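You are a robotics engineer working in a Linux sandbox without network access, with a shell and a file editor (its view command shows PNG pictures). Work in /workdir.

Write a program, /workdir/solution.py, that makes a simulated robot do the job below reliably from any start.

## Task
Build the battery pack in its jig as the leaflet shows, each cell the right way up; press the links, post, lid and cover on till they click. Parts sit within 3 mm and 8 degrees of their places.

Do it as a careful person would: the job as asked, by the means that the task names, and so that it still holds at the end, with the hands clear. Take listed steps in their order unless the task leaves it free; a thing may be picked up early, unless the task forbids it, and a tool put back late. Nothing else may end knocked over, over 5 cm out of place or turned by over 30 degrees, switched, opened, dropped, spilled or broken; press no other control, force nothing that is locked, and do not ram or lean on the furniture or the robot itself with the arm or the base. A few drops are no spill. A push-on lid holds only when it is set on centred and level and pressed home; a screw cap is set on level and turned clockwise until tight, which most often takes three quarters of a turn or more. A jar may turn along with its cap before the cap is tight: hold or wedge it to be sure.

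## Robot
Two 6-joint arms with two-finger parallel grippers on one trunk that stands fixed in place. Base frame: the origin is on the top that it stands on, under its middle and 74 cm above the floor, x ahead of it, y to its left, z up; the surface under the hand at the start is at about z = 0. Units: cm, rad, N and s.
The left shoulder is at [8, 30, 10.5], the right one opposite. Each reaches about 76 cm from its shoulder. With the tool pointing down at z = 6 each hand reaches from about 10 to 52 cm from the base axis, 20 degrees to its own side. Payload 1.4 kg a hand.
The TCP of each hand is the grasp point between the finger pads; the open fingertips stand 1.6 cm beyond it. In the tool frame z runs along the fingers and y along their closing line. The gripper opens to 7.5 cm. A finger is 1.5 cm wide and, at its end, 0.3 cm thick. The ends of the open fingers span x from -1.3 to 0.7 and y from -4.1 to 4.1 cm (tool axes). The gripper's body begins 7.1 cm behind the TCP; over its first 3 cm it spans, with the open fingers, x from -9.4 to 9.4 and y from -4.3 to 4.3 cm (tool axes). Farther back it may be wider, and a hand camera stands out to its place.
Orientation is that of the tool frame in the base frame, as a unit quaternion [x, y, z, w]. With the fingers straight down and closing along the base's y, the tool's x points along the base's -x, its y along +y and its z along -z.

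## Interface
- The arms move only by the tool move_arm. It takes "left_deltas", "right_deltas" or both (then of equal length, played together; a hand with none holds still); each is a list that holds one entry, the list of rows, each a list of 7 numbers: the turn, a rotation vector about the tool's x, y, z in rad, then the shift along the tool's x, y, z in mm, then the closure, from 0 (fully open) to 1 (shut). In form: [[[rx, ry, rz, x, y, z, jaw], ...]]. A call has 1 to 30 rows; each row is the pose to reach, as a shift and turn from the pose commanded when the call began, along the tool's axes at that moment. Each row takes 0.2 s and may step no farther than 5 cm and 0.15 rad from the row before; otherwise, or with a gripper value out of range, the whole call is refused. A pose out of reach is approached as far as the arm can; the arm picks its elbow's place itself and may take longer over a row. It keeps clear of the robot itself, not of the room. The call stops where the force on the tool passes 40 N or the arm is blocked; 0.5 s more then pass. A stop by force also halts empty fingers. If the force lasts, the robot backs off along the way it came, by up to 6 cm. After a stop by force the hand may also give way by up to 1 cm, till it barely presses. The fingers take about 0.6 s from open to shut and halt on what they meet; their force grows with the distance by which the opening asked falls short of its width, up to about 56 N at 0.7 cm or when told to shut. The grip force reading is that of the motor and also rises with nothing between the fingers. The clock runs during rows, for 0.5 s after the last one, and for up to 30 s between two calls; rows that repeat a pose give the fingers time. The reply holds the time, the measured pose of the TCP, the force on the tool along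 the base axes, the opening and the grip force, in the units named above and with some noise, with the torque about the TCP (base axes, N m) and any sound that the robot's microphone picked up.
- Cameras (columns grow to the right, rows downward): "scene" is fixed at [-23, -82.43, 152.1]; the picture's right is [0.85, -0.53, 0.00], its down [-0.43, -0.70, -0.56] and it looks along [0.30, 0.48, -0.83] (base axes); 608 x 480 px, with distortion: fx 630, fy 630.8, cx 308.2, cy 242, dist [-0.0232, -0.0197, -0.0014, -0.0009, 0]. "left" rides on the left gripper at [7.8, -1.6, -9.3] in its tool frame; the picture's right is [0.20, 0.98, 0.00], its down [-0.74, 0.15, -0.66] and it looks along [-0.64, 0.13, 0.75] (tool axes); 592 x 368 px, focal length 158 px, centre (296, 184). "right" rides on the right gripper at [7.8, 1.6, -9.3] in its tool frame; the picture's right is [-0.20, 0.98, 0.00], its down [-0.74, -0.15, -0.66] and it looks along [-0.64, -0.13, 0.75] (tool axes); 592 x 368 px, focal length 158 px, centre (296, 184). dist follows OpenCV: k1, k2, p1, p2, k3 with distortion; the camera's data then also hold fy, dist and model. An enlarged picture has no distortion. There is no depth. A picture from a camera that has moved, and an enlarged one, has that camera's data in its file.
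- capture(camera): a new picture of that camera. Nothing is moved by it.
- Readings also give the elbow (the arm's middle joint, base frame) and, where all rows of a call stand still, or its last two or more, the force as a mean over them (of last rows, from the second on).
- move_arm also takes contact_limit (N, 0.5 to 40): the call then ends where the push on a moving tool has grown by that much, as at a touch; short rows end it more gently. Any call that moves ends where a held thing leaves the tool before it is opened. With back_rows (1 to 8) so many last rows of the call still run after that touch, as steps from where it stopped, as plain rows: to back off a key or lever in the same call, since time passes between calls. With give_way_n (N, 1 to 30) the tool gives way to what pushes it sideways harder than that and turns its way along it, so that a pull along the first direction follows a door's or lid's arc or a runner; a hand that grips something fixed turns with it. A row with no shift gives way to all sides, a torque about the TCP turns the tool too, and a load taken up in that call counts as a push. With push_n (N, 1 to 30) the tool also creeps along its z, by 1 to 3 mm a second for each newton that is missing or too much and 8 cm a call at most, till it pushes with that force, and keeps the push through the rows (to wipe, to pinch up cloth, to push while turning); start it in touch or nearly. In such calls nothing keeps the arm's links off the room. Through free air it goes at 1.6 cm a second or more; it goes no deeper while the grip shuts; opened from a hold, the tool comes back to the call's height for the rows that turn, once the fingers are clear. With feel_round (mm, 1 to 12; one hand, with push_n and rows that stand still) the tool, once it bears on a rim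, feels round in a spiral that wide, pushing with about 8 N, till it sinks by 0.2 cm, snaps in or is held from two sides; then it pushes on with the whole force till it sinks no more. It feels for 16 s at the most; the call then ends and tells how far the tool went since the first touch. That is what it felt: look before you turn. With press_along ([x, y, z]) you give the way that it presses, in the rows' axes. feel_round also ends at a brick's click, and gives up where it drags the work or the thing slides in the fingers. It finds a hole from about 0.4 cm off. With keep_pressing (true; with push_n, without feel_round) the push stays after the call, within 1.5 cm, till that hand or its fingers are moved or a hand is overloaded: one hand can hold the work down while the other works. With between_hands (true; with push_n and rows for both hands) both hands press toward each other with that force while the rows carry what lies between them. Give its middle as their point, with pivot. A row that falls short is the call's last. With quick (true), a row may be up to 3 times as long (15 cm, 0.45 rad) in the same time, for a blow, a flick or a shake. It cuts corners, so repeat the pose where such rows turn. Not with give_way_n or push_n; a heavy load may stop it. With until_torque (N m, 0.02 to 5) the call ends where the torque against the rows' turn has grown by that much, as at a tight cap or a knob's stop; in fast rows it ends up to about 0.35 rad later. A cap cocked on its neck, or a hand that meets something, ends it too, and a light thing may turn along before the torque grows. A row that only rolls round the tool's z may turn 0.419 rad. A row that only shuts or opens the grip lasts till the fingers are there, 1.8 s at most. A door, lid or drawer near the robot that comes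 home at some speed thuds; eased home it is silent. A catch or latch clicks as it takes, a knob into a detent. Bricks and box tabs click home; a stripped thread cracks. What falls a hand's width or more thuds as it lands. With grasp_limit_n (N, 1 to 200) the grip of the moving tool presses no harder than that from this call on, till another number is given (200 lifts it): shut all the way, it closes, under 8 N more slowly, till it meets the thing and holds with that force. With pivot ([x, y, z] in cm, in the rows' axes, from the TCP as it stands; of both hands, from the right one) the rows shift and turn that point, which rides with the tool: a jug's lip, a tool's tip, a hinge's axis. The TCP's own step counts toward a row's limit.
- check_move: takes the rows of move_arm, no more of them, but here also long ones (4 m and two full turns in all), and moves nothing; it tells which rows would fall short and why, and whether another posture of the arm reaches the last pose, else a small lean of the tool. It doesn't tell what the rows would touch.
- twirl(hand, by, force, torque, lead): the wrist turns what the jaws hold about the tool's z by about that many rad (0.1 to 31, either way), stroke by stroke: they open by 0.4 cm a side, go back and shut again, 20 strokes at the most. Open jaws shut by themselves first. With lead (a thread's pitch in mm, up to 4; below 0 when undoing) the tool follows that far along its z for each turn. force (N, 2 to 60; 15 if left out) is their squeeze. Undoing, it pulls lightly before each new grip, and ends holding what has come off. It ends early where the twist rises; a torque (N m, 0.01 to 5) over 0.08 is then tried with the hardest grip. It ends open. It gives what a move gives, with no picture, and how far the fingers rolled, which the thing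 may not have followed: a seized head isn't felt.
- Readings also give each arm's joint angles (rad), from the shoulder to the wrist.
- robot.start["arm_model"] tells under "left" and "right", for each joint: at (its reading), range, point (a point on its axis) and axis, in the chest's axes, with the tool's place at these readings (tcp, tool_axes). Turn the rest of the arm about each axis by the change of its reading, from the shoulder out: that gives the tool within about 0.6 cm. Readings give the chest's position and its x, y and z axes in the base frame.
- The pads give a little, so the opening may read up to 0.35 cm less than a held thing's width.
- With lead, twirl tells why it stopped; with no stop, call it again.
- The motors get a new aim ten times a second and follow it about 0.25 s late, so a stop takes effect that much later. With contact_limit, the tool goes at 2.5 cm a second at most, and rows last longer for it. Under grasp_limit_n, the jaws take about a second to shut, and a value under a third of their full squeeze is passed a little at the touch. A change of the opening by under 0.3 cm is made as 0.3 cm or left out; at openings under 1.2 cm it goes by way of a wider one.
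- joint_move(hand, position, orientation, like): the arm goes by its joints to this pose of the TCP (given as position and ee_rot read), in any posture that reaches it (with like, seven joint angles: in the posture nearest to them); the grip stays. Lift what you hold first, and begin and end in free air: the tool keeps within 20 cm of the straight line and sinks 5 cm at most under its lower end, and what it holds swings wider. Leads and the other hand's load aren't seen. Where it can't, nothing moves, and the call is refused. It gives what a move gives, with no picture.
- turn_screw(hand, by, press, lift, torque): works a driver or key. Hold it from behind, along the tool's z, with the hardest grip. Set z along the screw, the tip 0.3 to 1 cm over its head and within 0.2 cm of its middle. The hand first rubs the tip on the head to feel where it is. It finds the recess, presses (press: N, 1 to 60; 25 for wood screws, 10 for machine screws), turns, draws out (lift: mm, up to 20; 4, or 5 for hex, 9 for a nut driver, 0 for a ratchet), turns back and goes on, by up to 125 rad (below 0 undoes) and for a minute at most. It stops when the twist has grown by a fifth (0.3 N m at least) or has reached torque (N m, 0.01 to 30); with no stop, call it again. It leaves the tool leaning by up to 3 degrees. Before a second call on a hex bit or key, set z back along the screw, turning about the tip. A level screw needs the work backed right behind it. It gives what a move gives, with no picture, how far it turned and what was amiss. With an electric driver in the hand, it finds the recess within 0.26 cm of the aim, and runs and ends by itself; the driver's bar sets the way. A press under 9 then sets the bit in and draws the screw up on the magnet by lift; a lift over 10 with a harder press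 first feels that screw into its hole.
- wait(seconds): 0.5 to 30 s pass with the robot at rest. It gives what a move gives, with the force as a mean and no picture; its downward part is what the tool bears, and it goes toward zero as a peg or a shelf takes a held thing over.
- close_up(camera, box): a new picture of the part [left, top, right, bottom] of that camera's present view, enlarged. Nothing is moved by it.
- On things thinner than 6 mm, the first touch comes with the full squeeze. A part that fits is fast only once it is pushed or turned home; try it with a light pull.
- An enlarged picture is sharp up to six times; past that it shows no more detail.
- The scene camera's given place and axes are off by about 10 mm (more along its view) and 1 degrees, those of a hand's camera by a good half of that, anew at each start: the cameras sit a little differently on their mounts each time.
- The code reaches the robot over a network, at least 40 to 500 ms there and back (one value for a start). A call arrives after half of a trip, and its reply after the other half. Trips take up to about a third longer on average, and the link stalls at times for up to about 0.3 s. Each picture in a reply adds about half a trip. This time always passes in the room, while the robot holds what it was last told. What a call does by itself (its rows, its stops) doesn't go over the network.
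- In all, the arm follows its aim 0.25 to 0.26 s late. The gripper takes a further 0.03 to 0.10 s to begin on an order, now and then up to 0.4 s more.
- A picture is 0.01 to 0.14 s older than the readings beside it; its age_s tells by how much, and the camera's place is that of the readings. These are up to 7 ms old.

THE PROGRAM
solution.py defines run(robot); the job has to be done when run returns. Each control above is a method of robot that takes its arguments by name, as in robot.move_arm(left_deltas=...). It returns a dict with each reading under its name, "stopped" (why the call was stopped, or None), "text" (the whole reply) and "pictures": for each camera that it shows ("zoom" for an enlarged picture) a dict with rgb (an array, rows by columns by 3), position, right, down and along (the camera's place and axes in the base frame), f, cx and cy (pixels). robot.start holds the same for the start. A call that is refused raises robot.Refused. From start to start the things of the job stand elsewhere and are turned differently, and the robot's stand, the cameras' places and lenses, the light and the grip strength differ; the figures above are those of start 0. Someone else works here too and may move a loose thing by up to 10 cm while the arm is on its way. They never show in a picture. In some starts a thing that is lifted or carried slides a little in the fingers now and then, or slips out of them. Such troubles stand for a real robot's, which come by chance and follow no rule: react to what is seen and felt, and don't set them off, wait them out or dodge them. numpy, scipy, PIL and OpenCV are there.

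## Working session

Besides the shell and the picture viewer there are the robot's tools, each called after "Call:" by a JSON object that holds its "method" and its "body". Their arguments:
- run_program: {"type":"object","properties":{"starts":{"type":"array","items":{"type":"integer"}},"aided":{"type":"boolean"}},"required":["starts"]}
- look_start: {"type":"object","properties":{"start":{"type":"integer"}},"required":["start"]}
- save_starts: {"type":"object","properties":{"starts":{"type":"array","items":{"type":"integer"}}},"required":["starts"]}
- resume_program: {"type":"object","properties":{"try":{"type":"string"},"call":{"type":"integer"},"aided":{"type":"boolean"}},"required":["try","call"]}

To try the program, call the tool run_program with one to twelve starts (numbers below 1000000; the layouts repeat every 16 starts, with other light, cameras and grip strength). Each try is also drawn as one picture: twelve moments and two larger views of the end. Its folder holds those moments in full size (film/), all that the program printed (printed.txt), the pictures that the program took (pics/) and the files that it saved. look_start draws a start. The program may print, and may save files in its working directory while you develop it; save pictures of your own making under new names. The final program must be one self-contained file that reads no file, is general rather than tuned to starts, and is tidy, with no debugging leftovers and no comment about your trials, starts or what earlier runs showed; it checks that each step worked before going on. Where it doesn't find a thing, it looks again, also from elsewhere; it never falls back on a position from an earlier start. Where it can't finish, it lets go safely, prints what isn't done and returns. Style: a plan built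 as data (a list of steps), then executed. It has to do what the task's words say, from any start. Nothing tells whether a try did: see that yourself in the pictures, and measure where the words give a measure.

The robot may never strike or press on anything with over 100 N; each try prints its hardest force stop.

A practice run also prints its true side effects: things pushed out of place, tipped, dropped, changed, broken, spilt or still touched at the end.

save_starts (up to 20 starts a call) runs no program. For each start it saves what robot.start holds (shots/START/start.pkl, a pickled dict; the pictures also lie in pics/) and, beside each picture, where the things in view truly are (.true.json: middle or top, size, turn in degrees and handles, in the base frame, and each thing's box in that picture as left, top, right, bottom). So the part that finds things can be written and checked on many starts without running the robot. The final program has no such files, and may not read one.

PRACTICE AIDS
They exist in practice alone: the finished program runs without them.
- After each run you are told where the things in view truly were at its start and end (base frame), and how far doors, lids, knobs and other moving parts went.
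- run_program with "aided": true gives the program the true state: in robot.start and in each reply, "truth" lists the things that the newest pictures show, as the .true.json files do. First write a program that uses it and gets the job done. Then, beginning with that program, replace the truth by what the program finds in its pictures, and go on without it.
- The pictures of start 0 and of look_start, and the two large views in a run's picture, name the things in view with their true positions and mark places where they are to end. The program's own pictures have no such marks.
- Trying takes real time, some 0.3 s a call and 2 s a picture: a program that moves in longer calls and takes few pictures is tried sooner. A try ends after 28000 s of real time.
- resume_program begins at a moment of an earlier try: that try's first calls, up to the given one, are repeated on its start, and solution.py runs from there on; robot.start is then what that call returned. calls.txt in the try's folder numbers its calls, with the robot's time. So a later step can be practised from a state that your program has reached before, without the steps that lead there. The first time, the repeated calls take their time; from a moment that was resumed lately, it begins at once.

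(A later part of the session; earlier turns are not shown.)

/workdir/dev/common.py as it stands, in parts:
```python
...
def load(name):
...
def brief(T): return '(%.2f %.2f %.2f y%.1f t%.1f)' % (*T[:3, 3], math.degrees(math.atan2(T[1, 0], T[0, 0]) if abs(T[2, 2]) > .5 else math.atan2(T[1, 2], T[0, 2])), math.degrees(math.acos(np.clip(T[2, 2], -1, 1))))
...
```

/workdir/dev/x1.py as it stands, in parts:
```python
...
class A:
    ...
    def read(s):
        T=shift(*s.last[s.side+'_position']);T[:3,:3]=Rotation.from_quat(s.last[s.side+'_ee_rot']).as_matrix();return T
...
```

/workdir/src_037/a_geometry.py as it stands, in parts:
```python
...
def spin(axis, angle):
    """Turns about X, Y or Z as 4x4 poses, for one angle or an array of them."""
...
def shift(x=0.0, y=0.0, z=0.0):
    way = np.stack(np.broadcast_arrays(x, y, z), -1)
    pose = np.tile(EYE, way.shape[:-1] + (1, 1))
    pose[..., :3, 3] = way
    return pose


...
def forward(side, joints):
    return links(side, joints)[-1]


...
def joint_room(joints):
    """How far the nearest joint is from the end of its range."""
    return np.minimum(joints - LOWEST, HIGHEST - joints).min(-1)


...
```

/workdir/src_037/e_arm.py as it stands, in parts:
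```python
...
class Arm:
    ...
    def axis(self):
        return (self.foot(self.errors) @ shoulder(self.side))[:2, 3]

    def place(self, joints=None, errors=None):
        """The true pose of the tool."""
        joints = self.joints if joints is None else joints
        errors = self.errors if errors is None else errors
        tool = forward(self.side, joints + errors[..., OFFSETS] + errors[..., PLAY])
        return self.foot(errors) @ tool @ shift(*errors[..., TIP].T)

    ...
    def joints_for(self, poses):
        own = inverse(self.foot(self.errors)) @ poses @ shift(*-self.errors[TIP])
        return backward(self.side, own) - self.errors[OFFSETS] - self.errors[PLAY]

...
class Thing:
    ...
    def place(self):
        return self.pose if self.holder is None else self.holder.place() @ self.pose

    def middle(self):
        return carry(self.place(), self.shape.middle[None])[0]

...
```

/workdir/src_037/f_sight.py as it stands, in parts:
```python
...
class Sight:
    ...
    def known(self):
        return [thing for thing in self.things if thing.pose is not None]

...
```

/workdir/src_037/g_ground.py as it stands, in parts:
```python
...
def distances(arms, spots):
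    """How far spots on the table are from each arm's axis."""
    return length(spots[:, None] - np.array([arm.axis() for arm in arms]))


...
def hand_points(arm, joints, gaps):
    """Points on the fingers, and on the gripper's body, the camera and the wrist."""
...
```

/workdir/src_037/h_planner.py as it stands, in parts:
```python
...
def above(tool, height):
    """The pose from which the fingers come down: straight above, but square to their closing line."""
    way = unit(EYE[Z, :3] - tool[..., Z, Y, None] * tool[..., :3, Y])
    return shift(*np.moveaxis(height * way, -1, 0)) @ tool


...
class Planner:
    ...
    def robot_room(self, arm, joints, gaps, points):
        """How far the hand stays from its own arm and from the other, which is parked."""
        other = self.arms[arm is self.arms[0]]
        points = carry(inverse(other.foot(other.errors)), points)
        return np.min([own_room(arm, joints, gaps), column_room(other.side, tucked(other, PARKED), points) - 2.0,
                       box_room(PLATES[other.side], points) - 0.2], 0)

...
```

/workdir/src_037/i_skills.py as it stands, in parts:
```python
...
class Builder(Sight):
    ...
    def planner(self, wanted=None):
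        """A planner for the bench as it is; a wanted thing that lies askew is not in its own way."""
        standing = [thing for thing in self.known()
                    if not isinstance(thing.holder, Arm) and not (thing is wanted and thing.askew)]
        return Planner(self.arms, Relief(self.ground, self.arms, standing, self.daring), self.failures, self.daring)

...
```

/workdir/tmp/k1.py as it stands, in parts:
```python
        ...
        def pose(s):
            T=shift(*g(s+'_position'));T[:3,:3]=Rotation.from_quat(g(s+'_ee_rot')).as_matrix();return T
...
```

```bash
cd /workdir; dev/mk.sh dev/hooks.py; cat src/c_parts.py
```

```text
import 0.6s
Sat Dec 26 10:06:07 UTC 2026


# ---------------------------------------------------------------- the parts

HOLES = [((column - 2) * 2.7, row * 1.3) for column in range(5) for row in (1, -1)]
LINK_FINS = [(-1.35, 1.3), (-1.35, -1.3), (4.05, 1.3), (4.05, -1.3)]
POST_FIN, SENSOR_HOLE = (-5.4, 0.0), (1.35, 0.0)
POCKETS = [(4.2 * column, y) for column in range(-2, 3) for y in (-2.7, 2.7)]


def base_shape():
    fin = block((-0.125, 0.125, -0.5, 0.5, 3.0), (-0.125, 0.125, -0.5, 0.5, 5.2), (-0.075, 0.075, -0.45, 0.45, 5.4))
    fins = [shift(*at) for at in LINK_FINS] + [shift(*POST_FIN) @ spin(Z, PI / 2)]
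    labels = [spin(Z, turn) @ shift(2.484 * k, -2.8) @ spin(X, PI / 2) for k in range(-2, 3) for turn in (0, PI)]
    return Shape(Solid("teal", slab(13.9, 5.6, 0.92, plain(0.16, 2.47)), creases=True),
                 Solid("teal", slab(13.5, 5.2, 0.7, plain(2.47, 3.0)), creases=True, foot=False),
                 Solid("yellow", box(-7.7, -6.85, -0.7, 0.7, 0.2, 2.0), creases=True),
                 *[Solid("teal", carry(pose, fin), foot=False) for pose in fins],
                 *[Mark("teal", rod(1.162, plain(2.96), *at)) for at in HOLES],
                 Mark("teal", rod(0.442, plain(2.96), *SENSOR_HOLE)),
                 *[Mark("any", carry(pose, box(-1, 1, 1.28, 2.07, 0))) for pose in labels])


def jig_shape():
    def rail(paint, turn, start, end, inner):
        levels = [(start, end, inner + cut, inner + 0.81, z) for cut, z in ((0, 0.4), (0, 1.2), (0.2, 1.4))]
        return Solid(paint, carry(spin(Z, turn), block(*levels)), creases=True)
    return Shape(Solid("steel", slab(19.55, 8.77, 0.48, plain(0.23, 0.36))), Solid("any", box(-1, 1, -1, 1, 0, 0.23)),
                 rail("steel", 0, -6, 6, 2.855), rail("steel", PI, -6, 6, 2.855), rail("steel", -PI / 2, -2.8, 2.8, 7),
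                 rail("yellow", PI / 2, 0.8, 2.8, 7), rail("yellow", PI / 2, -2.8, -0.8, 7),
                 *[Solid("any", rod(0.48, plain(0.5, 0.8), x, y, sides=6)) for x in (-8.9, 8.9) for y in (-3.41, 3.41)])


def rack_shape():
    return Shape(Solid("wood", slab(20.8, 9.2, 0.42, plain(0, 1.25)), creases=True),
                 *[Solid("any", box(x - 0.8, x + 0.8, -0.88, 0.88, 0, 0.15)) for x in (-11.2, 11.2)],
                 *[Mark("any", rod(1.195, plain(1.25), *at)) for at in POCKETS])


def stand_shape():
    return Shape(Solid("wood", slab(3.22, 3.22, 0.42, plain(0, 1.45)), creases=True),
                 Solid("metal", box(-3.2, 3.2, -0.88, 0.88, 0, 0.12)), Mark("any", rod(0.477, plain(1.45))),
                 *[Solid("any", rod(0.47, plain(0.22, 0.55), x, sides=6)) for x in (-2.5, 2.5)])


def sensor_shape():
    return Shape(Solid("shiny", rod(0.4, [(0, 0.08), (0.08, 0), (2.9, 0)]), creases=True),
                 Solid("white", rod(0.4, [(2.9, 0), (4.12, 0), (4.2, 0.08)]), foot=False))


def cell_shape():
    return Shape(Solid("green", rod(1.12, [(0, 0.05), (0.05, 0), (3.38, 0)]), top=False),
                 Solid("red", rod(1.122, plain(3.38, 4.1)), creases=True),
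                 Solid("green", rod(1.12, [(4.1, 0), (4.23, 0), (4.28, 0.08)]), foot=False),
                 Mark("red", rod(0.977, plain(4.29))), Mark("metal", rod(0.49, plain(4.29))),
                 Mark("metal", rod(0.94, plain(0))[:, ::-1]))


def link_shape():
    return Shape(Solid("orange", slab(4.4, 1.6, 0.5, [(0, 0), (0.9, 0), (0.94, 0.04)])),
                 Mark("any", box(-0.156, 0.156, -0.537, 0.537, 0.94)),
                 *[Mark("metal", box(x - 0.796, x + 0.796, -0.398, 0.398, 0.98)) for x in (-1.2, 1.2)])


def post_shape():
    contacts = [spin(Z, turn) @ shift(y=-1.3) @ spin(X, PI / 2) for turn in (0, PI)]
    return Shape(Solid("black", slab(2.02, 2.59, 0.34, [(1.0, 0), (4.39, 0), (4.6, 0.21)]), foot=False),
                 Solid("black", slab(1.78, 3.42, 0.13, plain(0, 0.97), y=0.48)),
                 Solid("red", slab(1.78, 0.97, 0.15, plain(0, 0.95), y=-1.7)),
                 Mark("red", box(-0.745, 0.745, -1.02, -0.075, 4.6)),
                 *[Mark("any", carry(pose, box(-0.45, 0.45, 2.69, 4.21, 0))) for pose in contacts])


def lid_shape():
    return Shape(Solid("teal", slab(14.1, 5.75, 0.93, [(0, 0), (3.45, 0), (3.6, 0.15)])),
                 Mark("hole", box(-6.46, -4.38, -1.32, 1.32, 3.6)))


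def cover_shape():
    return Shape(Solid("yellow", slab(2.53, 3.13, 0.53, [(0, 0), (2.08, 0), (2.2, 0.12)])))


def finger_solids(gap, root=-4.0):
    """Both fingers at this opening, in the tool's axes, from the tips back to the given z."""
    tip, waist = np.array([-0.58, 0.65, 0, 0.285, 1.6]), np.array([-2.85, 0.7, 0.06, 0.73, -1.14])
    back = waist + np.array([0.9, -0.035, -0.067, -0.38, 1]) * (root - waist[4])
    solids = []
    for outlines, top in ((block(back, waist), False), (block(waist, tip), True)):
        outlines = outlines + [0, gap / 2, 0]
        solids += [Solid("black", side, foot=False, top=top) for side in (outlines, outlines[:, ::-1] * [1, -1, 1])]
    return solids


GRIPPER_BODY = Solid("black", box(-9.4, 0.9, -4.3, 4.3, -12.0, -6.9))


@dataclass
class Grasp:
    """Where the tool stands in a part's own axes, how wide the part is there, and how poor a hold it is."""
    pose: np.ndarray
    width: float
    cost: float


def grasps(width, turns, pads, leans, upside_down=False):
    """Grasps across the part's y, turned about its z, with the pads at (x, z, cost), leaning by some degrees."""
    flip = spin(Y, PI) if upside_down else EYE
    tool = DOWN @ shift(z=-1.0)
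    return [Grasp(spin(Z, turn) @ shift(x, 0, z) @ flip @ spin(Y, math.radians(lean)) @ tool, width, cost)
            for turn in turns for x, z, cost in pads for lean in leans]


def fan(degrees, step):
    return np.arange(-degrees, degrees + 1, step)


@dataclass(eq=False)
class Kind:
    """A sort of thing: the paints that give it away, the ways it rests on a table, the turns about its z that
    leave it the same, and the grasps that hold it. The first few rests (parks) will do for setting it down."""
    name: str
    shape: Shape
    clues: tuple = ()
    count: int = 1
    rests: tuple = (EYE,)
    twins: int = 1
    grasps: tuple = ()
    parks: int = 1

    def __post_init__(self):
        self.paint, self.round = self.shape.solids[0].paint, self.twins > 2
        self.twins = spin(Z, np.arange(self.twins) * 2 * PI / self.twins)
        rests = np.array(self.rests)
        corners = carry(rests, self.shape.corners)
        middles = carry(rests, self.shape.middle[None])[:, 0]
        self.rests = shift(-middles[:, X], -middles[:, Y], -corners[..., Z].min(1)) @ rests
        self.lies = np.concatenate([self.turned(rest) for rest in self.rests])
        fingers = {width: Shape(*finger_solids(width + 0.4)).spots for width in {grasp.width for grasp in self.grasps}}
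        self.grasps = [grasp for grasp in self.grasps if not any(
            solid.contains(carry(grasp.pose, fingers[grasp.width]), 0.15).any() for solid in self.shape.solids)]

    def turned(self, rest):
        """A rest at each heading that looks different, in steps of 30 degrees."""
        count = 12 // len(self.twins) if abs(rest[Z, Z]) > 0.5 else 12
        return spin(Z, np.arange(count) * PI / 6) @ rest


BOTH, ACROSS = (0, PI), (PI / 2, -PI / 2)
FLIPPED, ON_SIDES = spin(Y, PI), (spin(Y, PI / 2), spin(Y, -PI / 2))
JIG = Kind("jig", jig_shape(), ("steel",))
RACK = Kind("rack", rack_shape(), ("wood",), twins=2)
STAND = Kind("sensor stand", stand_shape(), ("wood",), twins=2)
BASE = Kind("base", base_shape(), ("teal",), grasps=grasps(
    5.6, BOTH, [(x, z, abs(x) / 4 + z - 2) for x in fan(4, 2) for z in (2.0, 2.3)], fan(30, 10)))
LID = Kind("lid", lid_shape(), ("teal",), grasps=grasps(
    5.75, BOTH, [(x, 2.2, abs(x) / 3) for x in fan(4, 2)], fan(30, 10)))
COVER = Kind("cover", cover_shape(), ("yellow",), twins=2, grasps=(
    grasps(3.13, [0], [(0, 1.3, 0)], fan(40, 10)) + grasps(2.53, [PI / 2], [(0, 1.3, 0)], fan(40, 10))))
LINK = Kind("link", link_shape(), ("orange", "wood"), count=4, twins=2, grasps=(
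    grasps(1.6, [0], [(0, 1.0, 0), (0, 1.12, 0.8)], fan(45, 5))
    + grasps(4.4, [PI / 2], [(0, 1.0, 1.0), (0, 1.12, 1.8)], fan(40, 10))))
STEEP = np.array([40, 45, 50, 55, 60, 70, 80, 90, 100, 110, 120, 130])
POST = Kind("post", post_shape(), ("black",), rests=(EYE, *ON_SIDES), parks=3, grasps=(
    grasps(2.6, BOTH, [(0, 3.3, 0)], fan(30, 10)) + grasps(2.0, ACROSS, [(0, 3.3, 0)], fan(30, 10))
    + [grasp for side in (1, -1) for grasp in grasps(2.6, BOTH, [(0.25 * side, 3.4, 0.2)], side * STEEP)
       + grasps(4.4, BOTH, [(0.25 * side, 0.5, 1.0)], side * STEEP[4:])]))
CELL_RESTS = (EYE, FLIPPED, ON_SIDES[0])
CELL = Kind("cell", cell_shape(), ("green", "red"), count=10, rests=CELL_RESTS, twins=12, parks=2, grasps=(
    grasps(2.2, [0], [(0, 3.7, 0)], fan(60, 6)) + grasps(2.2, [0], [(0, 0.6, 0)], fan(60, 6), upside_down=True)
    + grasps(2.2, [0], [(0.38, 3.7, 0.8)], range(0, 49, 6))
    + grasps(2.2, [0], [(-0.38, 0.6, 0.8)], range(0, 49, 6), upside_down=True)
    + grasps(2.2, [0], [(0, 2.15, 0), (0, 0.9, 0.5), (0, 3.4, 0.5)], (-105, -90, -75, 75, 90, 105))))
SENSOR = Kind("sensor", sensor_shape(), ("white",), rests=(EYE, ON_SIDES[0]), twins=12, grasps=(
    grasps(0.8, [0], [(0, 3.5, 0)], fan(30, 6))
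    + [grasp for side in (1, -1) for grasp in grasps(0.8, [0], [(0.45 * side, 3.5, 1.0)], side * STEEP[:5])]))
KINDS = (JIG, RACK, BASE, LID, STAND, COVER, LINK, POST, CELL, SENSOR)
```

Call:
{"method": "run_program", "body": {"starts": [1607], "aided": true}}

```text
start 1607: the program ran to its end; ended at 1115 s after 733 calls; force stops 0; side effects: none; picture: runs/040_start1607/film.png
truly, at the start (base frame, cm): pack base middle [41.9, 8.7, 2.7], turned -55.0 degrees; green cell middle [26.4, 26.6, 2.5], turned -81.0 degrees; green cell middle [6.7, 17.6, 2.2], turned 137.0 degrees; green cell middle [26.0, 10.9, 2.6], turned 150.0 degrees; green cell middle [30.5, 35.7, 2.5], turned -81.0 degrees; green cell middle [31.8, 27.4, 2.5], turned -81.0 degrees; green cell middle [31.1, 31.6, 2.5], turned -81.0 degrees; green cell middle [40.8, 22.1, 2.2], turned 37.0 degrees; green cell middle [33.1, 19.1, 2.5], turned -81.0 degrees; heat sensor middle [45.2, -10.9, 2.4], turned -81.0 degrees; cell link middle [33.3, -24.6, 0.5], turned 18.0 degrees; cell link middle [12.3, -13.8, 0.5], turned 178.0 degrees; cell link middle [29.8, -13.0, 0.5], turned -68.0 degrees; cell link middle [10.7, -1.7, 0.5], turned -101.0 degrees; terminal post middle [21.3, -32.2, 1.0], turned 121.0 degrees; pack lid middle [50.6, -29.4, 1.8], turned 145.0 degrees
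truly, at the end (base frame, cm): pack base middle [28.0, 2.0, 3.1], turned -81.0 degrees; cell link middle [27.4, -2.6, 5.5], turned 98.0 degrees; terminal post middle [27.3, 6.9, 7.3], turned -81.0 degrees; pack lid middle [28.1, 1.6, 4.6], turned -81.0 degrees; contact cover middle [27.3, 6.9, 8.8], turned -81.0 degrees; hammer case middle [21.0, 52.6, 4.1], turned -81.0 degrees; motor sleeve middle [16.6, 61.5, 4.1], turned -81.0 degrees; drive anvil middle [33.3, 64.1, 4.3], turned 9.0 degrees; cam spring middle [24.2, 67.7, 0.9], turned -81.0 degrees; vane rotor middle [32.4, 70.1, 4.4], turned -81.0 degrees; hammer cage middle [15.1, 70.9, 2.2], turned -81.0 degrees; new rotor middle [37.0, -77.0, 6.3], turned -81.0 degrees
plus-up cell 5: the cell does not go home
```

```bash
cd /workdir; grep -n "NEXT_MOVE\|ACCOMPLISH\|TROUBLE\|TEXT" runs/040_start1607/out.txt | cut -c1-220; ls runs/040_start1607/*.pkl; grep -h "NEXT_MOVE.*cell ([4-9]\.[0-9]* 1[5-9]" runs/03[3-6]_*/out.txt | cut -c1-200; grep -c "NEXT_MOVE NONE" runs/03[3-6]_*/out.txt | grep -v ":0"
```

```text
103:NEXT_MOVE left base (41.97 7.52 -0.15 y-58.4 t0.2) w5.6 tool [39.87 10.93  2.85] tilt 0  drop 0.00 final False cpu 0.0/23
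119:NEXT_MOVE left base (42.04 7.68 2.54 y-57.9 t0.4) w5.6 tool [27.17  5.5   3.27] tilt 1 (27.59 1.38 0.34 y-84.1 t0.1) drop 0.00 final True cpu 0.0/26
135:ACCOMPLISH base into the jig ============================== cpu 4.1/27
136:NEXT_MOVE right sensor (44.00 -12.02 0.30 y-1.4 t0.0) w0.8 tool [ 44.   -12.02   4.8 ] tilt 0  drop 0.00 final False cpu 0.1/27
149:NEXT_MOVE right sensor (44.22 -11.88 3.26 y118.9 t0.7) w0.8 tool [27.74 -0.02  5.81] tilt 1 (27.73 0.03 1.53 y-84.1 t0.1) drop 0.00 final True cpu 0.1/29
170:ACCOMPLISH heat sensor into its hole ============================== cpu 2.4/30
171:NEXT_MOVE left cell (25.84 10.77 0.07 y32.1 t0.0) w2.2 tool [25.93 10.83  4.77] tilt 6  drop 0.00 final False cpu 0.3/30
183:NEXT_MOVE left cell (26.09 10.93 3.33 y-148.0 t0.5) w2.2 tool [25.69  6.63  6.38] tilt 6 (25.74 6.61 0.62 y-84.2 t0.3) drop 1.45 final True cpu 0.1/32
206:ACCOMPLISH plus-up cell 1 ============================== cpu 3.3/33
207:NEXT_MOVE left cell (32.62 27.11 0.28 y-7.7 t0.0) w2.2 tool [32.5  26.95  4.96] tilt 12  drop 0.00 final False cpu 0.3/33
221:NEXT_MOVE left cell (32.85 27.15 3.21 y52.3 t0.7) w2.2 tool [28.56  4.4   5.56] tilt 12 (28.60 4.17 0.62 y-84.1 t0.3) drop 0.00 final True cpu 0.2/35
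241:ACCOMPLISH plus-up cell 2 ============================== cpu 3.9/37
242:NEXT_MOVE left cell (41.27 21.10 -0.00 y-6.5 t0.0) w2.2 tool [41.27 21.11  4.7 ] tilt 0  drop 0.00 final False cpu 0.3/37
255:NEXT_MOVE left cell (41.29 21.53 2.94 y53.4 t0.6) w2.2 tool [26.27  1.24  6.65] tilt 0 (26.29 1.22 0.63 y-84.1 t0.3) drop 1.45 final True cpu 0.1/39
275:ACCOMPLISH plus-up cell 3 ============================== cpu 3.9/41
276:NEXT_MOVE left cell (7.04 18.66 -0.00 y-0.7 t0.1) w2.2 tool [ 7.28 18.24  4.69] tilt 6  drop 0.00 final False cpu 8.4/49
295:NEXT_MOVE left cell (7.13 18.45 2.88 y-60.6 t0.9) w2.2 tool [16.96  0.5   4.67] tilt 6 (16.50 0.50 0.00 y0.0 t0.0) drop 0.00 final False cpu 8.5/61
308:NEXT_MOVE right cell (16.50 0.50 0.00 y-0.0 t0.0) w2.2 tool [16.69  0.83  4.7 ] tilt 0  drop 0.00 final False cpu 0.3/63
322:NEXT_MOVE right cell (16.75 0.47 2.84 y60.9 t0.2) w2.2 tool [28.98 -0.99  5.37] tilt 1 (29.17 -1.21 0.65 y-84.2 t0.3) drop 0.00 final True cpu 0.1/66
344:ACCOMPLISH plus-up cell 4 ============================== cpu 26.1/67
345:NEXT_MOVE left cell (14.38 30.75 0.00 y-1.7 t0.0) w2.2 tool [15.16 31.17  4.57] tilt 30  drop 0.00 final False cpu 9.5/77
357:NEXT_MOVE left cell (14.88 30.75 2.77 y27.9 t2.1) w2.2 tool [27.15 -3.45  6.98] tilt 32 (26.86 -4.16 0.71 y-84.2 t0.4) drop 1.80 final True cpu 0.2/78
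449:NEXT_MOVE left cell (26.83 -4.35 6.69 y65.9 t0.8) w2.2 tool [17.87  7.15  4.47] tilt 32 (17.50 6.50 0.00 y0.0 t0.0) drop 0.00 final False cpu 7.9/88
457:NEXT_MOVE right cell (17.50 6.50 0.00 y60.0 t0.0) w2.2 tool [17.4   6.32  4.68] tilt 12  drop 0.00 final False cpu 0.2/88
470:NEXT_MOVE right cell (17.37 5.99 2.87 y60.3 t0.2) w2.2 tool [26.84 -4.43  5.33] tilt 11 (26.85 -4.21 0.71 y-84.2 t0.4) drop 0.00 final True cpu 0.1/90
491:ACCOMPLISH plus-up cell 5 ============================== cpu 24.5/91
492:NEXT_MOVE left cell (31.74 35.23 4.59 y177.4 t180.0) w2.2 tool [31.73 35.13  4.98] tilt 6  drop 0.00 final False cpu 0.2/92
503:NEXT_MOVE left cell (31.79 35.57 7.64 y-92.4 t179.1) w2.2 tool [28.09  6.77  7.05] tilt 6 (28.31 6.81 4.94 y95.8 t179.7) drop 1.80 final True cpu 0.2/93
522:ACCOMPLISH minus-up cell 1 ============================== cpu 3.7/95
523:NEXT_MOVE left cell (32.15 31.09 4.58 y-178.2 t180.0) w2.2 tool [32.16 30.98  4.97] tilt 6  drop 0.00 final False cpu 0.2/95
535:NEXT_MOVE left cell (32.23 31.32 7.60 y-88.1 t179.4) w2.2 tool [25.99  4.    6.73] tilt 7 (26.00 3.86 4.94 y95.9 t179.8) drop 1.45 final True cpu 0.1/97
557:ACCOMPLISH minus-up cell 2 ============================== cpu 4.0/99
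558:NEXT_MOVE left cell (27.27 26.49 4.58 y177.6 t180.0) w2.2 tool [27.27 26.38  4.98] tilt 6  drop 0.00 final False cpu 0.2/99
569:NEXT_MOVE left cell (27.07 26.55 7.66 y-92.3 t178.5) w2.2 tool [28.9   1.54  6.7 ] tilt 7 (28.88 1.44 4.95 y95.9 t179.8) drop 1.45 final True cpu 0.2/101
590:ACCOMPLISH minus-up cell 3 ============================== cpu 3.7/103
591:NEXT_MOVE left cell (27.71 22.32 4.58 y173.3 t180.0) w2.2 tool [27.47 22.    4.89] tilt 24  drop 0.00 final False cpu 0.2/103
603:NEXT_MOVE left cell (27.90 22.40 7.58 y-126.7 t179.6) w2.2 tool [26.53 -1.07  6.96] tilt 24 (26.58 -1.51 4.96 y95.9 t179.7) drop 1.80 final True cpu 0.1/105
623:ACCOMPLISH minus-up cell 4 ============================== cpu 4.2/107
624:NEXT_MOVE left cell (33.54 18.70 4.56 y175.9 t180.0) w2.2 tool [33.65 18.87  4.94] tilt 12  drop 0.00 final False cpu 0.2/107
637:NEXT_MOVE left cell (33.53 18.77 7.57 y56.0 t178.8) w2.2 tool [29.45 -3.74  7.05] tilt 12 (29.45 -3.96 4.97 y95.9 t179.8) drop 1.80 final True cpu 0.2/110
658:ACCOMPLISH minus-up cell 5 ============================== cpu 4.8/112
659:NEXT_MOVE left link (10.90 -13.14 0.01 y174.9 t0.0) w1.6 tool [ 10.82 -13.13   2.  ] tilt 5  drop 0.00 final False cpu 0.1/112
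670:NEXT_MOVE left link (11.12 -13.17 2.83 y-4.8 t0.2) w1.6 tool [28.74  2.95  6.88] tilt 5 (28.77 2.76 4.93 y-84.2 t0.2) drop 0.00 final True cpu 0.0/114
690:ACCOMPLISH link 1 ============================== cpu 4.8/117
691:NEXT_MOVE right link (31.48 -25.08 0.00 y15.2 t0.0) w1.6 tool [ 31.39 -25.1    2.  ] tilt 5  drop 0.00 final False cpu 0.1/117
703:NEXT_MOVE right link (31.50 -25.01 3.06 y16.5 t0.5) w1.6 tool [26.17  2.47  6.73] tilt 5 (26.17 2.52 4.93 y-84.2 t0.3) drop 0.00 final True cpu 0.0/119
725:ACCOMPLISH link 2 ============================== cpu 5.3/122
726:NEXT_MOVE right link (28.57 -13.25 0.00 y109.4 t0.1) w1.6 tool [ 28.59 -13.33   2.  ] tilt 5  drop 0.00 final False cpu 0.1/122
738:NEXT_MOVE right link (28.64 -13.25 3.24 y109.7 t0.5) w1.6 tool [29.26 -2.58  6.91] tilt 5 (29.27 -2.59 4.94 y-84.2 t0.3) drop 0.00 final True cpu 0.0/124
758:ACCOMPLISH link 3 ============================== cpu 4.6/127
759:NEXT_MOVE left link (9.93 -1.03 0.00 y76.2 t0.2) w4.4 tool [10.42 -1.15  1.98] tilt 30  drop 0.00 final False cpu 5.4/132
772:NEXT_MOVE left link (10.11 -1.03 2.90 y-104.1 t0.2) w4.4 tool [26.28 -2.88  6.88] tilt 30 (26.71 -2.84 4.94 y-84.2 t0.2) drop 0.00 final True cpu 0.0/134
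793:ACCOMPLISH link 4 ============================== cpu 10.8/137
794:NEXT_MOVE right post (17.99 -29.97 1.01 y-62.4 t89.9) w2.6 tool [ 19.79 -33.42   2.13] tilt 30  drop 0.00 final False cpu 0.1/138
808:NEXT_MOVE right post (18.17 -29.96 4.04 y-63.0 t88.4) w2.6 tool [27.14  5.91  8.77] tilt 59 (27.09 6.68 4.90 y-84.2 t0.3) drop 0.00 final True cpu 0.0/141
841:ACCOMPLISH terminal post ============================== cpu 9.7/147
842:NEXT_MOVE right lid (48.29 -30.75 -0.01 y142.0 t0.0) w5.8 tool [ 48.16 -30.65   3.17] tilt 10  drop 0.00 final False cpu 0.0/147
855:NEXT_MOVE right lid (48.36 -30.87 2.68 y142.1 t0.1) w5.8 tool [27.66  1.25  5.92] tilt 10 (27.67 1.32 2.75 y-84.1 t0.2) drop 0.00 final True cpu 0.0/150
884:ACCOMPLISH lid ============================== cpu 5.4/153
885:NEXT_MOVE right cover (35.15 -37.70 0.00 y43.7 t0.0) w3.1 tool [ 34.9  -37.93   2.24] tilt 20  drop 0.00 final False cpu 0.0/153
897:NEXT_MOVE right cover (35.23 -37.71 3.08 y43.3 t1.7) w3.1 tool [27.07  6.52  9.7 ] tilt 18 (27.05 6.76 7.58 y-84.1 t0.2) drop 0.00 final True cpu 0.0/155
921:ACCOMPLISH contact cover ============================== cpu 4.1/157
runs/040_start1607/state.pkl
runs/040_start1607/state_00.pkl
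runs/040_start1607/state_01.pkl
runs/040_start1607/state_02.pkl
runs/040_start1607/state_03.pkl
runs/040_start1607/state_04.pkl
runs/040_start1607/state_05.pkl
runs/040_start1607/state_06.pkl
runs/040_start1607/state_07.pkl
runs/040_start1607/state_08.pkl
runs/040_start1607/state_09.pkl
runs/040_start1607/state_10.pkl
runs/040_start1607/state_11.pkl
runs/040_start1607/state_12.pkl
runs/040_start1607/state_13.pkl
runs/040_start1607/state_14.pkl
runs/040_start1607/state_15.pkl
runs/040_start1607/state_16.pkl
runs/040_start1607/state_17.pkl
runs/040_start1607/state_18.pkl
runs/040_start1607/trouble_01.pkl
runs/040_start1607/trouble_02.pkl
runs/040_start1607/trouble_03.pkl
NEXT_MOVE left cell (7.77 18.65 -0.00 y-4.8 t0.1) w2.2 tool [ 7.98 18.22  4.69] tilt 6  drop 0.00 final False cpu 11.6/65
NEXT_MOVE left cell (7.84 18.38 2.87 y-64.7 t0.7) w2.2 tool [16.83  0.49  4.54] tilt 7 (16.50 0.50 0.00 y0.0 t0.0) drop 0.00 final False cpu 10.1/80
NEXT_MOVE right cell (9.73 19.55 -0.01 y-5.9 t0.1) w2.2 tool [10.29 19.15  4.65] tilt 18  drop 0.00 final False cpu 0.3/68
NEXT_MOVE right cell (9.64 19.35 2.79 y-36.0 t0.4) w2.2 tool [ 27.91 -14.3    5.41] tilt 18 (27.79 -13.54 0.66 y-80.0 t0.2) drop 0.00 final True cpu 0.2/70
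NEXT_MOVE left cell (8.38 19.24 -0.01 y10.4 t0.0) w2.2 tool [ 8.48 18.66  4.67] tilt 12  drop 0.00 final False cpu 9.4/85
NEXT_MOVE left cell (8.21 18.99 2.93 y-79.9 t0.8) w2.2 tool [16.94  1.51  4.5 ] tilt 12 (16.50 1.50 0.00 y0.0 t0.0) drop 0.00 final False cpu 9.4/100
NEXT_MOVE left cell (9.12 19.07 -0.00 y-5.0 t0.1) w2.2 tool [ 9.45 18.36  4.61] tilt 24  drop 0.00 final False cpu 9.5/69
NEXT_MOVE left cell (9.12 18.97 3.06 y-65.2 t0.3) w2.2 tool [18.08 -2.17  4.7 ] tilt 24 (17.50 -2.50 0.00 y0.0 t0.0) drop 0.00 final False cpu 10.1/82
NEXT_MOVE left cell (7.40 18.16 -0.01 y-11.6 t0.0) w2.2 tool [ 7.59 17.6   4.67] tilt 12  drop 0.00 final False cpu 10.0/73
NEXT_MOVE left cell (7.28 18.02 2.86 y-71.4 t0.6) w2.2 tool [15.83 -0.5   4.58] tilt 13 (15.50 -0.50 0.00 y0.0 t0.0) drop 0.00 final False cpu 10.0/87
NEXT_MOVE left cell (7.85 18.70 -0.00 y-23.4 t0.0) w2.2 tool [ 7.88 18.49  4.67] tilt 12  drop 0.00 final False cpu 10.9/78
NEXT_MOVE left cell (7.87 18.47 2.88 y-83.3 t0.6) w2.2 tool [16.72  0.5   4.68] tilt 12 (16.50 0.50 0.00 y0.0 t0.0) drop 0.00 final False cpu 9.6/93
NEXT_MOVE left cell (8.50 19.70 -0.00 y-8.2 t0.1) w2.2 tool [ 8.69 19.25  4.69] tilt 6  drop 0.00 final False cpu 8.6/52
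NEXT_MOVE left cell (8.36 19.66 -0.01 y-8.2 t0.1) w2.2 tool [ 8.55 19.21  4.69] tilt 6  drop 0.00 final False cpu 10.5/103
runs/033_start73/out.txt:2
runs/034_start86/out.txt:1
runs/034_start92/out.txt:1
runs/035_start113/out.txt:2
runs/035_start97/out.txt:2
runs/036_start129/out.txt:2
runs/036_start135/out.txt:4
```

```bash
cd /workdir; cat > tmp/t2.py <<'E'
exec(open('/workdir/dev/common.py').read())
w=load('runs/040_start1607/state_04.pkl')
c=[t for t in w.known() if t.kind is CELL and t.loose and t.place()[0,3]<10][0]
print(brief(c.place()))
arm=w.arms[0]
print(arm.errors)
pl=w.planner()
def table(kind,pose,twins,opening,arm):
    tw=spin(Z,np.arange(twins)*2*PI/twins)
    tools=(pose@tw[:,None]@np.array([g.pose for g in kind.grasps])).reshape(-1,4,4)
    gi=np.tile(np.arange(len(kind.grasps)),twins)
    some=(np.abs(tools[:,Z,Y])<.48)&(tools[:,Z,Z]<-.3)
    tools,gi=tools[some],gi[some]
    j=arm.joints_for(np.stack([tools,above(tools,3)]));room=joint_room(j).min(0)
    ok=room>.07;tools,gi,j,room=tools[ok],gi[ok],j[:,ok],room[ok]
    gaps=np.full(len(tools),2.2+opening)
    f,b=hand_points(arm,j[0],gaps);pts=np.concatenate([f,b],1)
    aside=np.min([pl.robot_room(arm,e,gaps,pts) for e in j],0)
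    under=pl.relief.room(f,FINE);body=pl.relief.room(b,NEAR)
    return tools,gi,j,room,aside,under,body
for twins,op in ((12,1.5),(24,1.5),(36,1.5),(12,.9),(24,.9)):
    tools,gi,j,room,aside,under,body=table(CELL,c.place(),twins,op,arm)
    o=np.argsort(-aside)[:6]
    print(twins,op)
    for k in o:
        own=forward('left',j[0,k])
        print('   aside %.2f room %.2f under %.2f body %.2f'%(aside[k],room[k],under[k],body[k]),'own',own[:3,3],'z',own[:3,2],'y',own[:3,1],'j',j[0,k])
E
python3 tmp/t2.py
```

```text
(7.04 18.66 -0.00 y-0.7 t0.1)
[ 0.004 -0.017 -0.015  1.568  0.904 -0.16  -0.037  0.006  0.007  0.016  0.008  0.019 -0.002 -0.001 -0.    -0.001 -0.002  0.     0.004  0.004 -0.008 -0.001  0.    -0.002  0.621 -0.035  0.561]
12 1.5
   aside 1.00 room 0.21 under 2.95 body -14.69 own [ 6.065 16.467  4.823] z [-0.035  0.277 -0.96 ] y [ 0.999  0.025 -0.029] j [-1.539 -0.023  2.251  1.196 -0.026 -0.015]
   aside 0.63 room 0.21 under 2.94 body -11.83 own [ 6.049 16.847  4.819] z [-0.035  0.277 -0.96 ] y [ 0.999  0.025 -0.029] j [-1.539 -0.038  2.266  1.196 -0.026 -0.015]
   aside 0.43 room 0.16 under 2.91 body -15.98 own [ 6.052 16.769  4.731] z [-0.038  0.376 -0.926] y [ 0.999  0.026 -0.031] j [-1.539  0.073  2.212  1.244 -0.026 -0.017]
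   aside 0.06 room 0.21 under 2.99 body -10.53 own [ 6.062 16.553  4.903] z [-0.031  0.176 -0.984] y [ 0.999  0.023 -0.027] j [-1.539 -0.136  2.307  1.148 -0.025 -0.013]
   aside 0.06 room 0.16 under 2.91 body -15.98 own [ 6.068 16.389  4.735] z [-0.038  0.376 -0.926] y [ 0.999  0.026 -0.031] j [-1.539  0.087  2.197  1.245 -0.026 -0.017]
   aside 0.05 room 0.30 under 3.04 body 6.75 own [ 6.395 16.759  4.988] z [-0.073  0.055 -0.996] y [ 0.854  0.519 -0.034] j [-1.357 -0.28   2.385  1.106 -0.06   0.329]
24 1.5
   aside 1.00 room 0.21 under 2.95 body -14.69 own [ 6.065 16.467  4.823] z [-0.035  0.277 -0.96 ] y [ 0.999  0.025 -0.029] j [-1.539 -0.023  2.251  1.196 -0.026 -0.015]
   aside 0.63 room 0.21 under 2.94 body -11.83 own [ 6.049 16.847  4.819] z [-0.035  0.277 -0.96 ] y [ 0.999  0.025 -0.029] j [-1.539 -0.038  2.266  1.196 -0.026 -0.015]
   aside 0.58 room 0.09 under 2.95 body -11.83 own [ 5.818 16.478  4.821] z [ 0.043  0.271 -0.962] y [ 0.972 -0.235 -0.023] j [-1.657 -0.032  2.257  1.193  0.019 -0.151]
   aside 0.53 room 0.26 under 2.99 body 6.72 own [ 6.272 16.594  4.909] z [-0.081  0.166 -0.983] y [ 0.959  0.281 -0.032] j [-1.433 -0.144  2.315  1.147 -0.058  0.139]
   aside 0.52 room 0.08 under 2.91 body -15.98 own [ 5.793 16.405  4.733] z [ 0.065  0.368 -0.928] y [ 0.972 -0.234 -0.025] j [-1.667  0.078  2.203  1.242  0.029 -0.139]
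   aside 0.47 room 0.21 under 2.94 body 7.74 own [ 6.307 16.51   4.829] z [-0.111  0.263 -0.958] y [ 0.959  0.282 -0.033] j [-1.421 -0.031  2.261  1.193 -0.071  0.122]
36 1.5
   aside 1.00 room 0.21 under 2.95 body -14.69 own [ 6.065 16.467  4.823] z [-0.035  0.277 -0.96 ] y [ 0.999  0.025 -0.029] j [-1.539 -0.023  2.251  1.196 -0.026 -0.015]
   aside 0.75 room 0.13 under 2.95 body -14.69 own [ 5.9   16.468  4.821] z [ 0.017  0.276 -0.961] y [ 0.988 -0.149 -0.025] j [-1.618 -0.027  2.254  1.195  0.004 -0.106]
   aside 0.66 room 0.13 under 2.91 body -15.98 own [ 5.884 16.393  4.733] z [ 0.031  0.374 -0.927] y [ 0.989 -0.148 -0.027] j [-1.624  0.083  2.199  1.244  0.011 -0.098]
   aside 0.64 room 0.21 under 2.94 body -11.83 own [ 6.228 16.49   4.827] z [-0.086  0.27  -0.959] y [ 0.98   0.198 -0.032] j [-1.461 -0.026  2.256  1.194 -0.056  0.076]
   aside 0.63 room 0.21 under 2.94 body -11.83 own [ 6.049 16.847  4.819] z [-0.035  0.277 -0.96 ] y [ 0.999  0.025 -0.029] j [-1.539 -0.038  2.266  1.196 -0.026 -0.015]
   aside 0.58 room 0.17 under 2.91 body -18.45 own [ 6.249 16.413  4.738] z [-0.106  0.367 -0.924] y [ 0.979  0.199 -0.034] j [-1.454  0.084  2.202  1.243 -0.063  0.065]
12 0.9
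   aside 1.00 room 0.21 under 2.95 body -14.69 own [ 6.065 16.467  4.823] z [-0.035  0.277 -0.96 ] y [ 0.999  0.025 -0.029] j [-1.539 -0.023  2.251  1.196 -0.026 -0.015]
   aside 0.64 room 0.21 under 2.95 body -11.83 own [ 6.049 16.847  4.819] z [-0.035  0.277 -0.96 ] y [ 0.999  0.025 -0.029] j [-1.539 -0.038  2.266  1.196 -0.026 -0.015]
   aside 0.43 room 0.16 under 2.91 body -15.98 own [ 6.052 16.769  4.731] z [-0.038  0.376 -0.926] y [ 0.999  0.026 -0.031] j [-1.539  0.073  2.212  1.244 -0.026 -0.017]
   aside 0.21 room 0.30 under 3.04 body 6.75 own [ 6.395 16.759  4.988] z [-0.073  0.055 -0.996] y [ 0.854  0.519 -0.034] j [-1.357 -0.28   2.385  1.106 -0.06   0.329]
   aside 0.19 room 0.26 under 2.99 body 6.72 own [ 6.466 16.679  4.919] z [-0.128  0.143 -0.981] y [ 0.853  0.52  -0.035] j [-1.328 -0.166  2.335  1.144 -0.09   0.293]
   aside 0.18 room 0.33 under 3.09 body 6.69 own [ 6.317 16.846  5.047] z [-0.019 -0.033 -0.999] y [ 0.854  0.519 -0.033] j [-1.395 -0.395  2.435  1.072 -0.024  0.37 ]
24 0.9
   aside 1.00 room 0.21 under 2.95 body -14.69 own [ 6.065 16.467  4.823] z [-0.035  0.277 -0.96 ] y [ 0.999  0.025 -0.029] j [-1.539 -0.023  2.251  1.196 -0.026 -0.015]
   aside 0.65 room 0.09 under 2.95 body -11.83 own [ 5.818 16.478  4.821] z [ 0.043  0.271 -0.962] y [ 0.972 -0.235 -0.023] j [-1.657 -0.032  2.257  1.193  0.019 -0.151]
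   aside 0.64 room 0.21 under 2.95 body -11.83 own [ 6.049 16.847  4.819] z [-0.035  0.277 -0.96 ] y [ 0.999  0.025 -0.029] j [-1.539 -0.038  2.266  1.196 -0.026 -0.015]
   aside 0.61 room 0.26 under 2.99 body 6.72 own [ 6.272 16.594  4.909] z [-0.081  0.166 -0.983] y [ 0.959  0.281 -0.032] j [-1.433 -0.144  2.315  1.147 -0.058  0.139]
   aside 0.59 room 0.08 under 2.91 body -15.98 own [ 5.793 16.405  4.733] z [ 0.065  0.368 -0.928] y [ 0.972 -0.234 -0.025] j [-1.667  0.078  2.203  1.242  0.029 -0.139]
   aside 0.55 room 0.21 under 2.94 body 7.74 own [ 6.307 16.51   4.829] z [-0.111  0.263 -0.958] y [ 0.959  0.282 -0.033] j [-1.421 -0.031  2.261  1.193 -0.071  0.122]
```

```bash
cd /workdir; cat > tmp/t3.py <<'E'
exec(open('/workdir/dev/common.py').read())
w=load('runs/040_start1607/state_04.pkl')
c=[t for t in w.known() if t.kind is CELL and t.loose and t.place()[0,3]<10][0]
c.pose=None
for t in w.known():
    if t.loose: t.pose=None
w.ground.heights[:]=0
pl=w.planner()
def best(kind,pose,twins,opening,arm):
    tw=spin(Z,np.arange(twins)*2*PI/twins)
    tools=(pose@tw[:,None]@np.array([g.pose for g in kind.grasps])).reshape(-1,4,4)
    some=(np.abs(tools[:,Z,Y])<.48)&(tools[:,Z,Z]<-.3)
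    tools=tools[some]
    j=arm.joints_for(np.stack([tools,above(tools,3)]));room=joint_room(j).min(0)
    ok=room>.07;tools,j,room=tools[ok],j[:,ok],room[ok]
    if not len(tools): return -9
    gaps=np.full(len(tools),2.2+opening)
    f,b=hand_points(arm,j[0],gaps);pts=np.concatenate([f,b],1)
    ok=(pl.relief.room(f,FINE)>-.1)&(pl.relief.room(b,NEAR)>.8)
    if not ok.any(): return -9
    return np.min([pl.robot_room(arm,e[ok],gaps[ok],pts[ok]) for e in j],0).max()
xs=np.arange(4,10.1,1)
for twins,op in ((12,1.5),(36,1.5),(36,.9)):
    print(twins,op,'x',xs)
    for y in np.arange(17,21.1,.5):
        print('%5.1f'%y,' | '.join(' '.join('%5.2f'%min(9,best(CELL,shift(x,y,0),twins,op,a)) for x in xs) for a in w.arms))
E
python3 tmp/t3.py; for r in runs/0[23]*_start*/; do s=${r##*start}; s=${s%/}; if [ $((s%16)) = 7 -o $((s%16)) = 4 ]; then [ -f $r/truth.txt ] && echo $r $((s%16)) $(grep -o "green cell \[[0-9]\.[0-9]*, [12][0-9]\.[0-9]*[^|]*" $r/truth.txt | head -1); fi; done
```

```text
12 1.5 x [ 4.  5.  6.  7.  8.  9. 10.]
 17.0  1.82  1.80  1.74  1.69  1.75  2.01  2.46 |  0.18  0.17  0.15  0.12  0.06  0.37  0.77
 17.5  1.35  1.30  1.24  1.19  1.26  1.56  2.06 | -0.32 -0.33 -0.35 -0.36 -0.39  0.03  0.43
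 18.0  0.85  0.80  0.74  0.69  0.77  1.13  1.69 | -0.82 -0.83 -0.85 -0.86 -0.42 -0.28  0.18
 18.5  0.35  0.29  0.24  0.19  0.29  0.70  1.36 | -1.28 -1.30 -1.33 -1.36 -0.79 -0.77  0.05
 19.0 -0.15 -0.21 -0.26 -0.31 -0.17  0.34  1.08 | -1.66 -1.21 -1.22 -1.17 -1.19 -0.94  0.01
 19.5 -0.66 -0.71 -0.50 -0.72 -0.59  0.03  0.88 | -1.97 -1.48 -1.53 -1.58 -1.63 -0.97 -0.20
 20.0 -1.16 -1.16 -0.56 -0.79 -0.83 -0.21  0.56 | -1.89 -1.81 -1.82 -1.84 -1.82 -1.00 -0.28
 20.5 -1.61 -1.07 -0.82 -1.06 -1.10 -0.27  0.07 | -2.38 -2.18 -2.13 -2.00 -1.86 -1.30 -0.59
 21.0 -2.07 -1.19 -1.24 -1.29 -1.30 -0.33  0.05 | -2.26 -2.27 -2.23 -1.99 -1.88 -1.33 -1.02
36 1.5 x [ 4.  5.  6.  7.  8.  9. 10.]
 17.0  1.82  1.80  1.93  1.99  2.05  2.62  2.89 |  0.18  0.22  0.28  0.46  0.42  0.79  1.23
 17.5  1.66  1.61  1.59  1.49  1.56  2.16  2.41 | -0.28 -0.19 -0.08 -0.03 -0.02  0.37  0.77
 18.0  1.16  1.11  1.09  0.99  1.08  1.71  2.00 | -0.82 -0.69 -0.58 -0.51 -0.41 -0.02  0.46
 18.5  0.68  0.64  0.59  0.54  0.88  1.28  1.66 | -1.06 -1.06 -0.97 -0.89 -0.72 -0.33  0.18
 19.0  0.55  0.34  0.09  0.04  0.39  0.88  1.27 | -1.34 -1.21 -1.22 -1.17 -1.11 -0.58  0.01
 19.5  0.05  0.00 -0.41 -0.16 -0.08  0.51  0.88 | -1.68 -1.48 -1.53 -1.50 -1.46 -0.81 -0.20
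 20.0 -0.45 -0.50 -0.56 -0.66 -0.53  0.01  0.57 | -1.89 -1.81 -1.82 -1.73 -1.73 -1.00 -0.28
 20.5 -0.96 -1.00 -0.82 -1.00 -0.91 -0.18  0.39 | -2.20 -2.18 -2.08 -1.90 -1.78 -1.25 -0.59
 21.0 -1.46 -1.19 -1.24 -1.29 -1.06 -0.33  0.19 | -2.26 -2.27 -2.09 -1.93 -1.88 -1.33 -0.84
36 0.9 x [ 4.  5.  6.  7.  8.  9. 10.]
 17.0  2.00  1.95  2.16  2.10  2.10  2.56  2.83 |  0.33  0.32  0.38  0.52  0.47  0.74  1.18
 17.5  1.77  1.72  1.70  1.60  1.61  2.09  2.39 | -0.17 -0.09  0.03  0.03  0.02  0.29  0.71
 18.0  1.27  1.25  1.20  1.10  1.11  1.63  1.89 | -0.67 -0.58 -0.47 -0.46 -0.37 -0.12  0.27
 18.5  0.77  0.75  0.70  0.60  0.88  1.17  1.52 | -0.98 -0.96 -0.97 -0.84 -0.68 -0.49  0.06
 19.0  0.61  0.34  0.20  0.15  0.38  0.74  1.15 | -1.29 -1.20 -1.22 -1.19 -1.09 -0.79 -0.22
 19.5  0.11  0.06 -0.30 -0.10 -0.11  0.34  0.69 | -1.63 -1.47 -1.52 -1.48 -1.45 -1.08 -0.36
 20.0 -0.39 -0.44 -0.56 -0.60 -0.60 -0.05  0.40 | -1.90 -1.81 -1.82 -1.72 -1.73 -1.25 -0.48
 20.5 -0.89 -0.94 -0.82 -0.99 -1.02 -0.39  0.18 | -2.20 -2.18 -2.15 -1.89 -1.91 -1.45 -0.82
 21.0 -1.39 -1.18 -1.23 -1.28 -1.32 -0.55 -0.05 | -2.26 -2.27 -2.28 -1.94 -1.96 -1.49 -1.09
runs/027_start55/ 7 green cell [6.7, 17.6, 2.2] y137.0 t0
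runs/029_start68/ 4
runs/029_start71/ 7 green cell [6.7, 17.6, 2.2] y137.0 t0
runs/033_start68/ 4
runs/033_start71/ 7 green cell [6.7, 17.6, 2.2] y137.0 t0
runs/034_start84/ 4
runs/034_start87/ 7 green cell [6.7, 17.6, 2.2] y137.0 t0
runs/035_start100/ 4
runs/035_start103/ 7 green cell [6.7, 17.6, 2.2] y137.0 t0
runs/035_start119/ 7 green cell [6.7, 17.6, 2.2] y137.0 t0
runs/036_start116/ 4
runs/036_start135/ 7 green cell [6.7, 17.6, 2.2] y137.0 t0
```

```bash
cd /workdir; cat > tmp/t4.py <<'E'
exec(open('/workdir/dev/common.py').read())
def best(pl,kind,pose,twins,opening,arm):
    tw=spin(Z,np.arange(twins)*2*PI/twins)
    tools=(pose@tw[:,None]@np.array([g.pose for g in kind.grasps])).reshape(-1,4,4)
    gaps=np.tile([g.width+opening for g in kind.grasps],twins)
    some=(np.abs(tools[:,Z,Y])<.48)&(tools[:,Z,Z]<-.3)
    tools,gaps=tools[some],gaps[some]
    j=arm.joints_for(np.stack([tools,above(tools,3)]));room=joint_room(j).min(0)
    ok=room>.07;tools,j,room,gaps=tools[ok],j[:,ok],room[ok],gaps[ok]
    if not len(tools): return -9
    f,b=hand_points(arm,j[0],gaps);pts=np.concatenate([f,b],1)
    ok=(pl.relief.room(f,FINE)>-.1)&(pl.relief.room(b,NEAR)>.8)
    if not ok.any(): return -9
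    return np.min([pl.robot_room(arm,e[ok],gaps[ok],pts[ok]) for e in j],0).max()
for r in sorted(glob.glob('runs/03[3-6]_*')+['runs/040_start1607'],key=lambda r:int(r.split('start')[1])%16):
    s=int(r.split('start')[1])
    try: w=load(r+'/state_01.pkl')
    except Exception as e: continue
    pl=w.planner();out=[]
    for t in w.known():
        if t.loose and t.kind in (CELL,LINK,POST,COVER,LID) and (distances(w.arms,t.middle()[None,:2]).min()<15.5 or t.middle()[0]<11):
            b=[max(best(pl,t.kind,t.place(),n,1.5,a) for a in w.arms) for n in ((12,36) if t.kind is CELL else (len(t.kind.twins),))]
            a=w.arms[int(t.middle()[1]<0)]
            own=forward(a.side,a.joints_for(shift(*t.middle()[:2],4.5)@spin(Z,math.atan2(*(t.middle()[:2]-a.axis())[::-1]))@DOWN))[:2,3]
            if min(b)<1.2: out.append('%s%s own%s %s'%(t.kind.name,np.round(t.middle(),1),np.round(own,1),np.round(b,2)))
    if out: print(r[5:],s%16,' | '.join(out))
E
python3 tmp/t4.py
```

```text
033_start65 1 post[  7.7 -16.1   1. ] own[  7.6 -15.8] [0.19]
035_start113 1 post[  8.  -16.8   1. ] own[  7.7 -15.7] [0.05]
035_start97 1 post[  8.1 -16.8   1. ] own[  7.7 -15.8] [-0.03]
034_start81 1 post[  7.3 -17.8   1. ] own[  7.4 -15.7] [-0.1]
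036_start129 1 post[  8.  -16.7   1. ] own[  7.7 -15.8] [-0.05]
036_start115 3 cover[ 5.1 -7.8  1.1] own[ 5.  -7.7] [-2.14]
035_start99 3 cover[ 2.8 -7.2  1.1] own[ 4.9 -7.9] [-2.14]
033_start68 4 cell[10.8 19.1  2.1] own[ 8.2 17.7] [0.63 0.63]
036_start116 4 cell[10.8 19.5  2.1] own[ 8.3 17.7] [0.46 0.7 ]
035_start100 4 cell[ 9.1 19.1  2.1] own[ 8.3 17.7] [0.51 0.67]
034_start84 4 cell[ 9.7 19.5  2.1] own[ 8.3 17.7] [0.62 0.78]
034_start87 7 cell[ 8.4 19.2  2.1] own[ 6.1 17. ] [0.73 0.73] | cell[15.3 29.9  1.1] own[12.7 28.8] [-1.79 -1.27]
036_start135 7 cell[ 8.5 19.7  2.1] own[ 6.1 17.1] [0.36 0.63] | cell[16.1 31.8  2.1] own[13.6 30.3] [0.96 0.96]
033_start71 7 cell[ 7.8 18.7  2.1] own[ 6.  17.1] [0.26 0.58] | cell[15.2 30.7  2.1] own[13.5 30.2] [0.73 0.73]
035_start103 7 cell[ 7.4 18.2  2.1] own[ 6. 17.] [0.5 0.5] | cell[13.9 29.   1.1] own[12.7 28.7] [-1.7  -1.21]
035_start119 7 cell[ 7.9 18.7  2.1] own[ 6.1 17. ] [0.09 0.53] | cell[15.4 30.8  2.1] own[13.7 30.3] [0.54 0.99]
040_start1607 7 cell[ 7.  18.7  2.1] own[ 6.  17.1] [0.05 0.36] | cell[14.4 30.7  2.1] own[13.3 30.1] [0.16 0.59]
```

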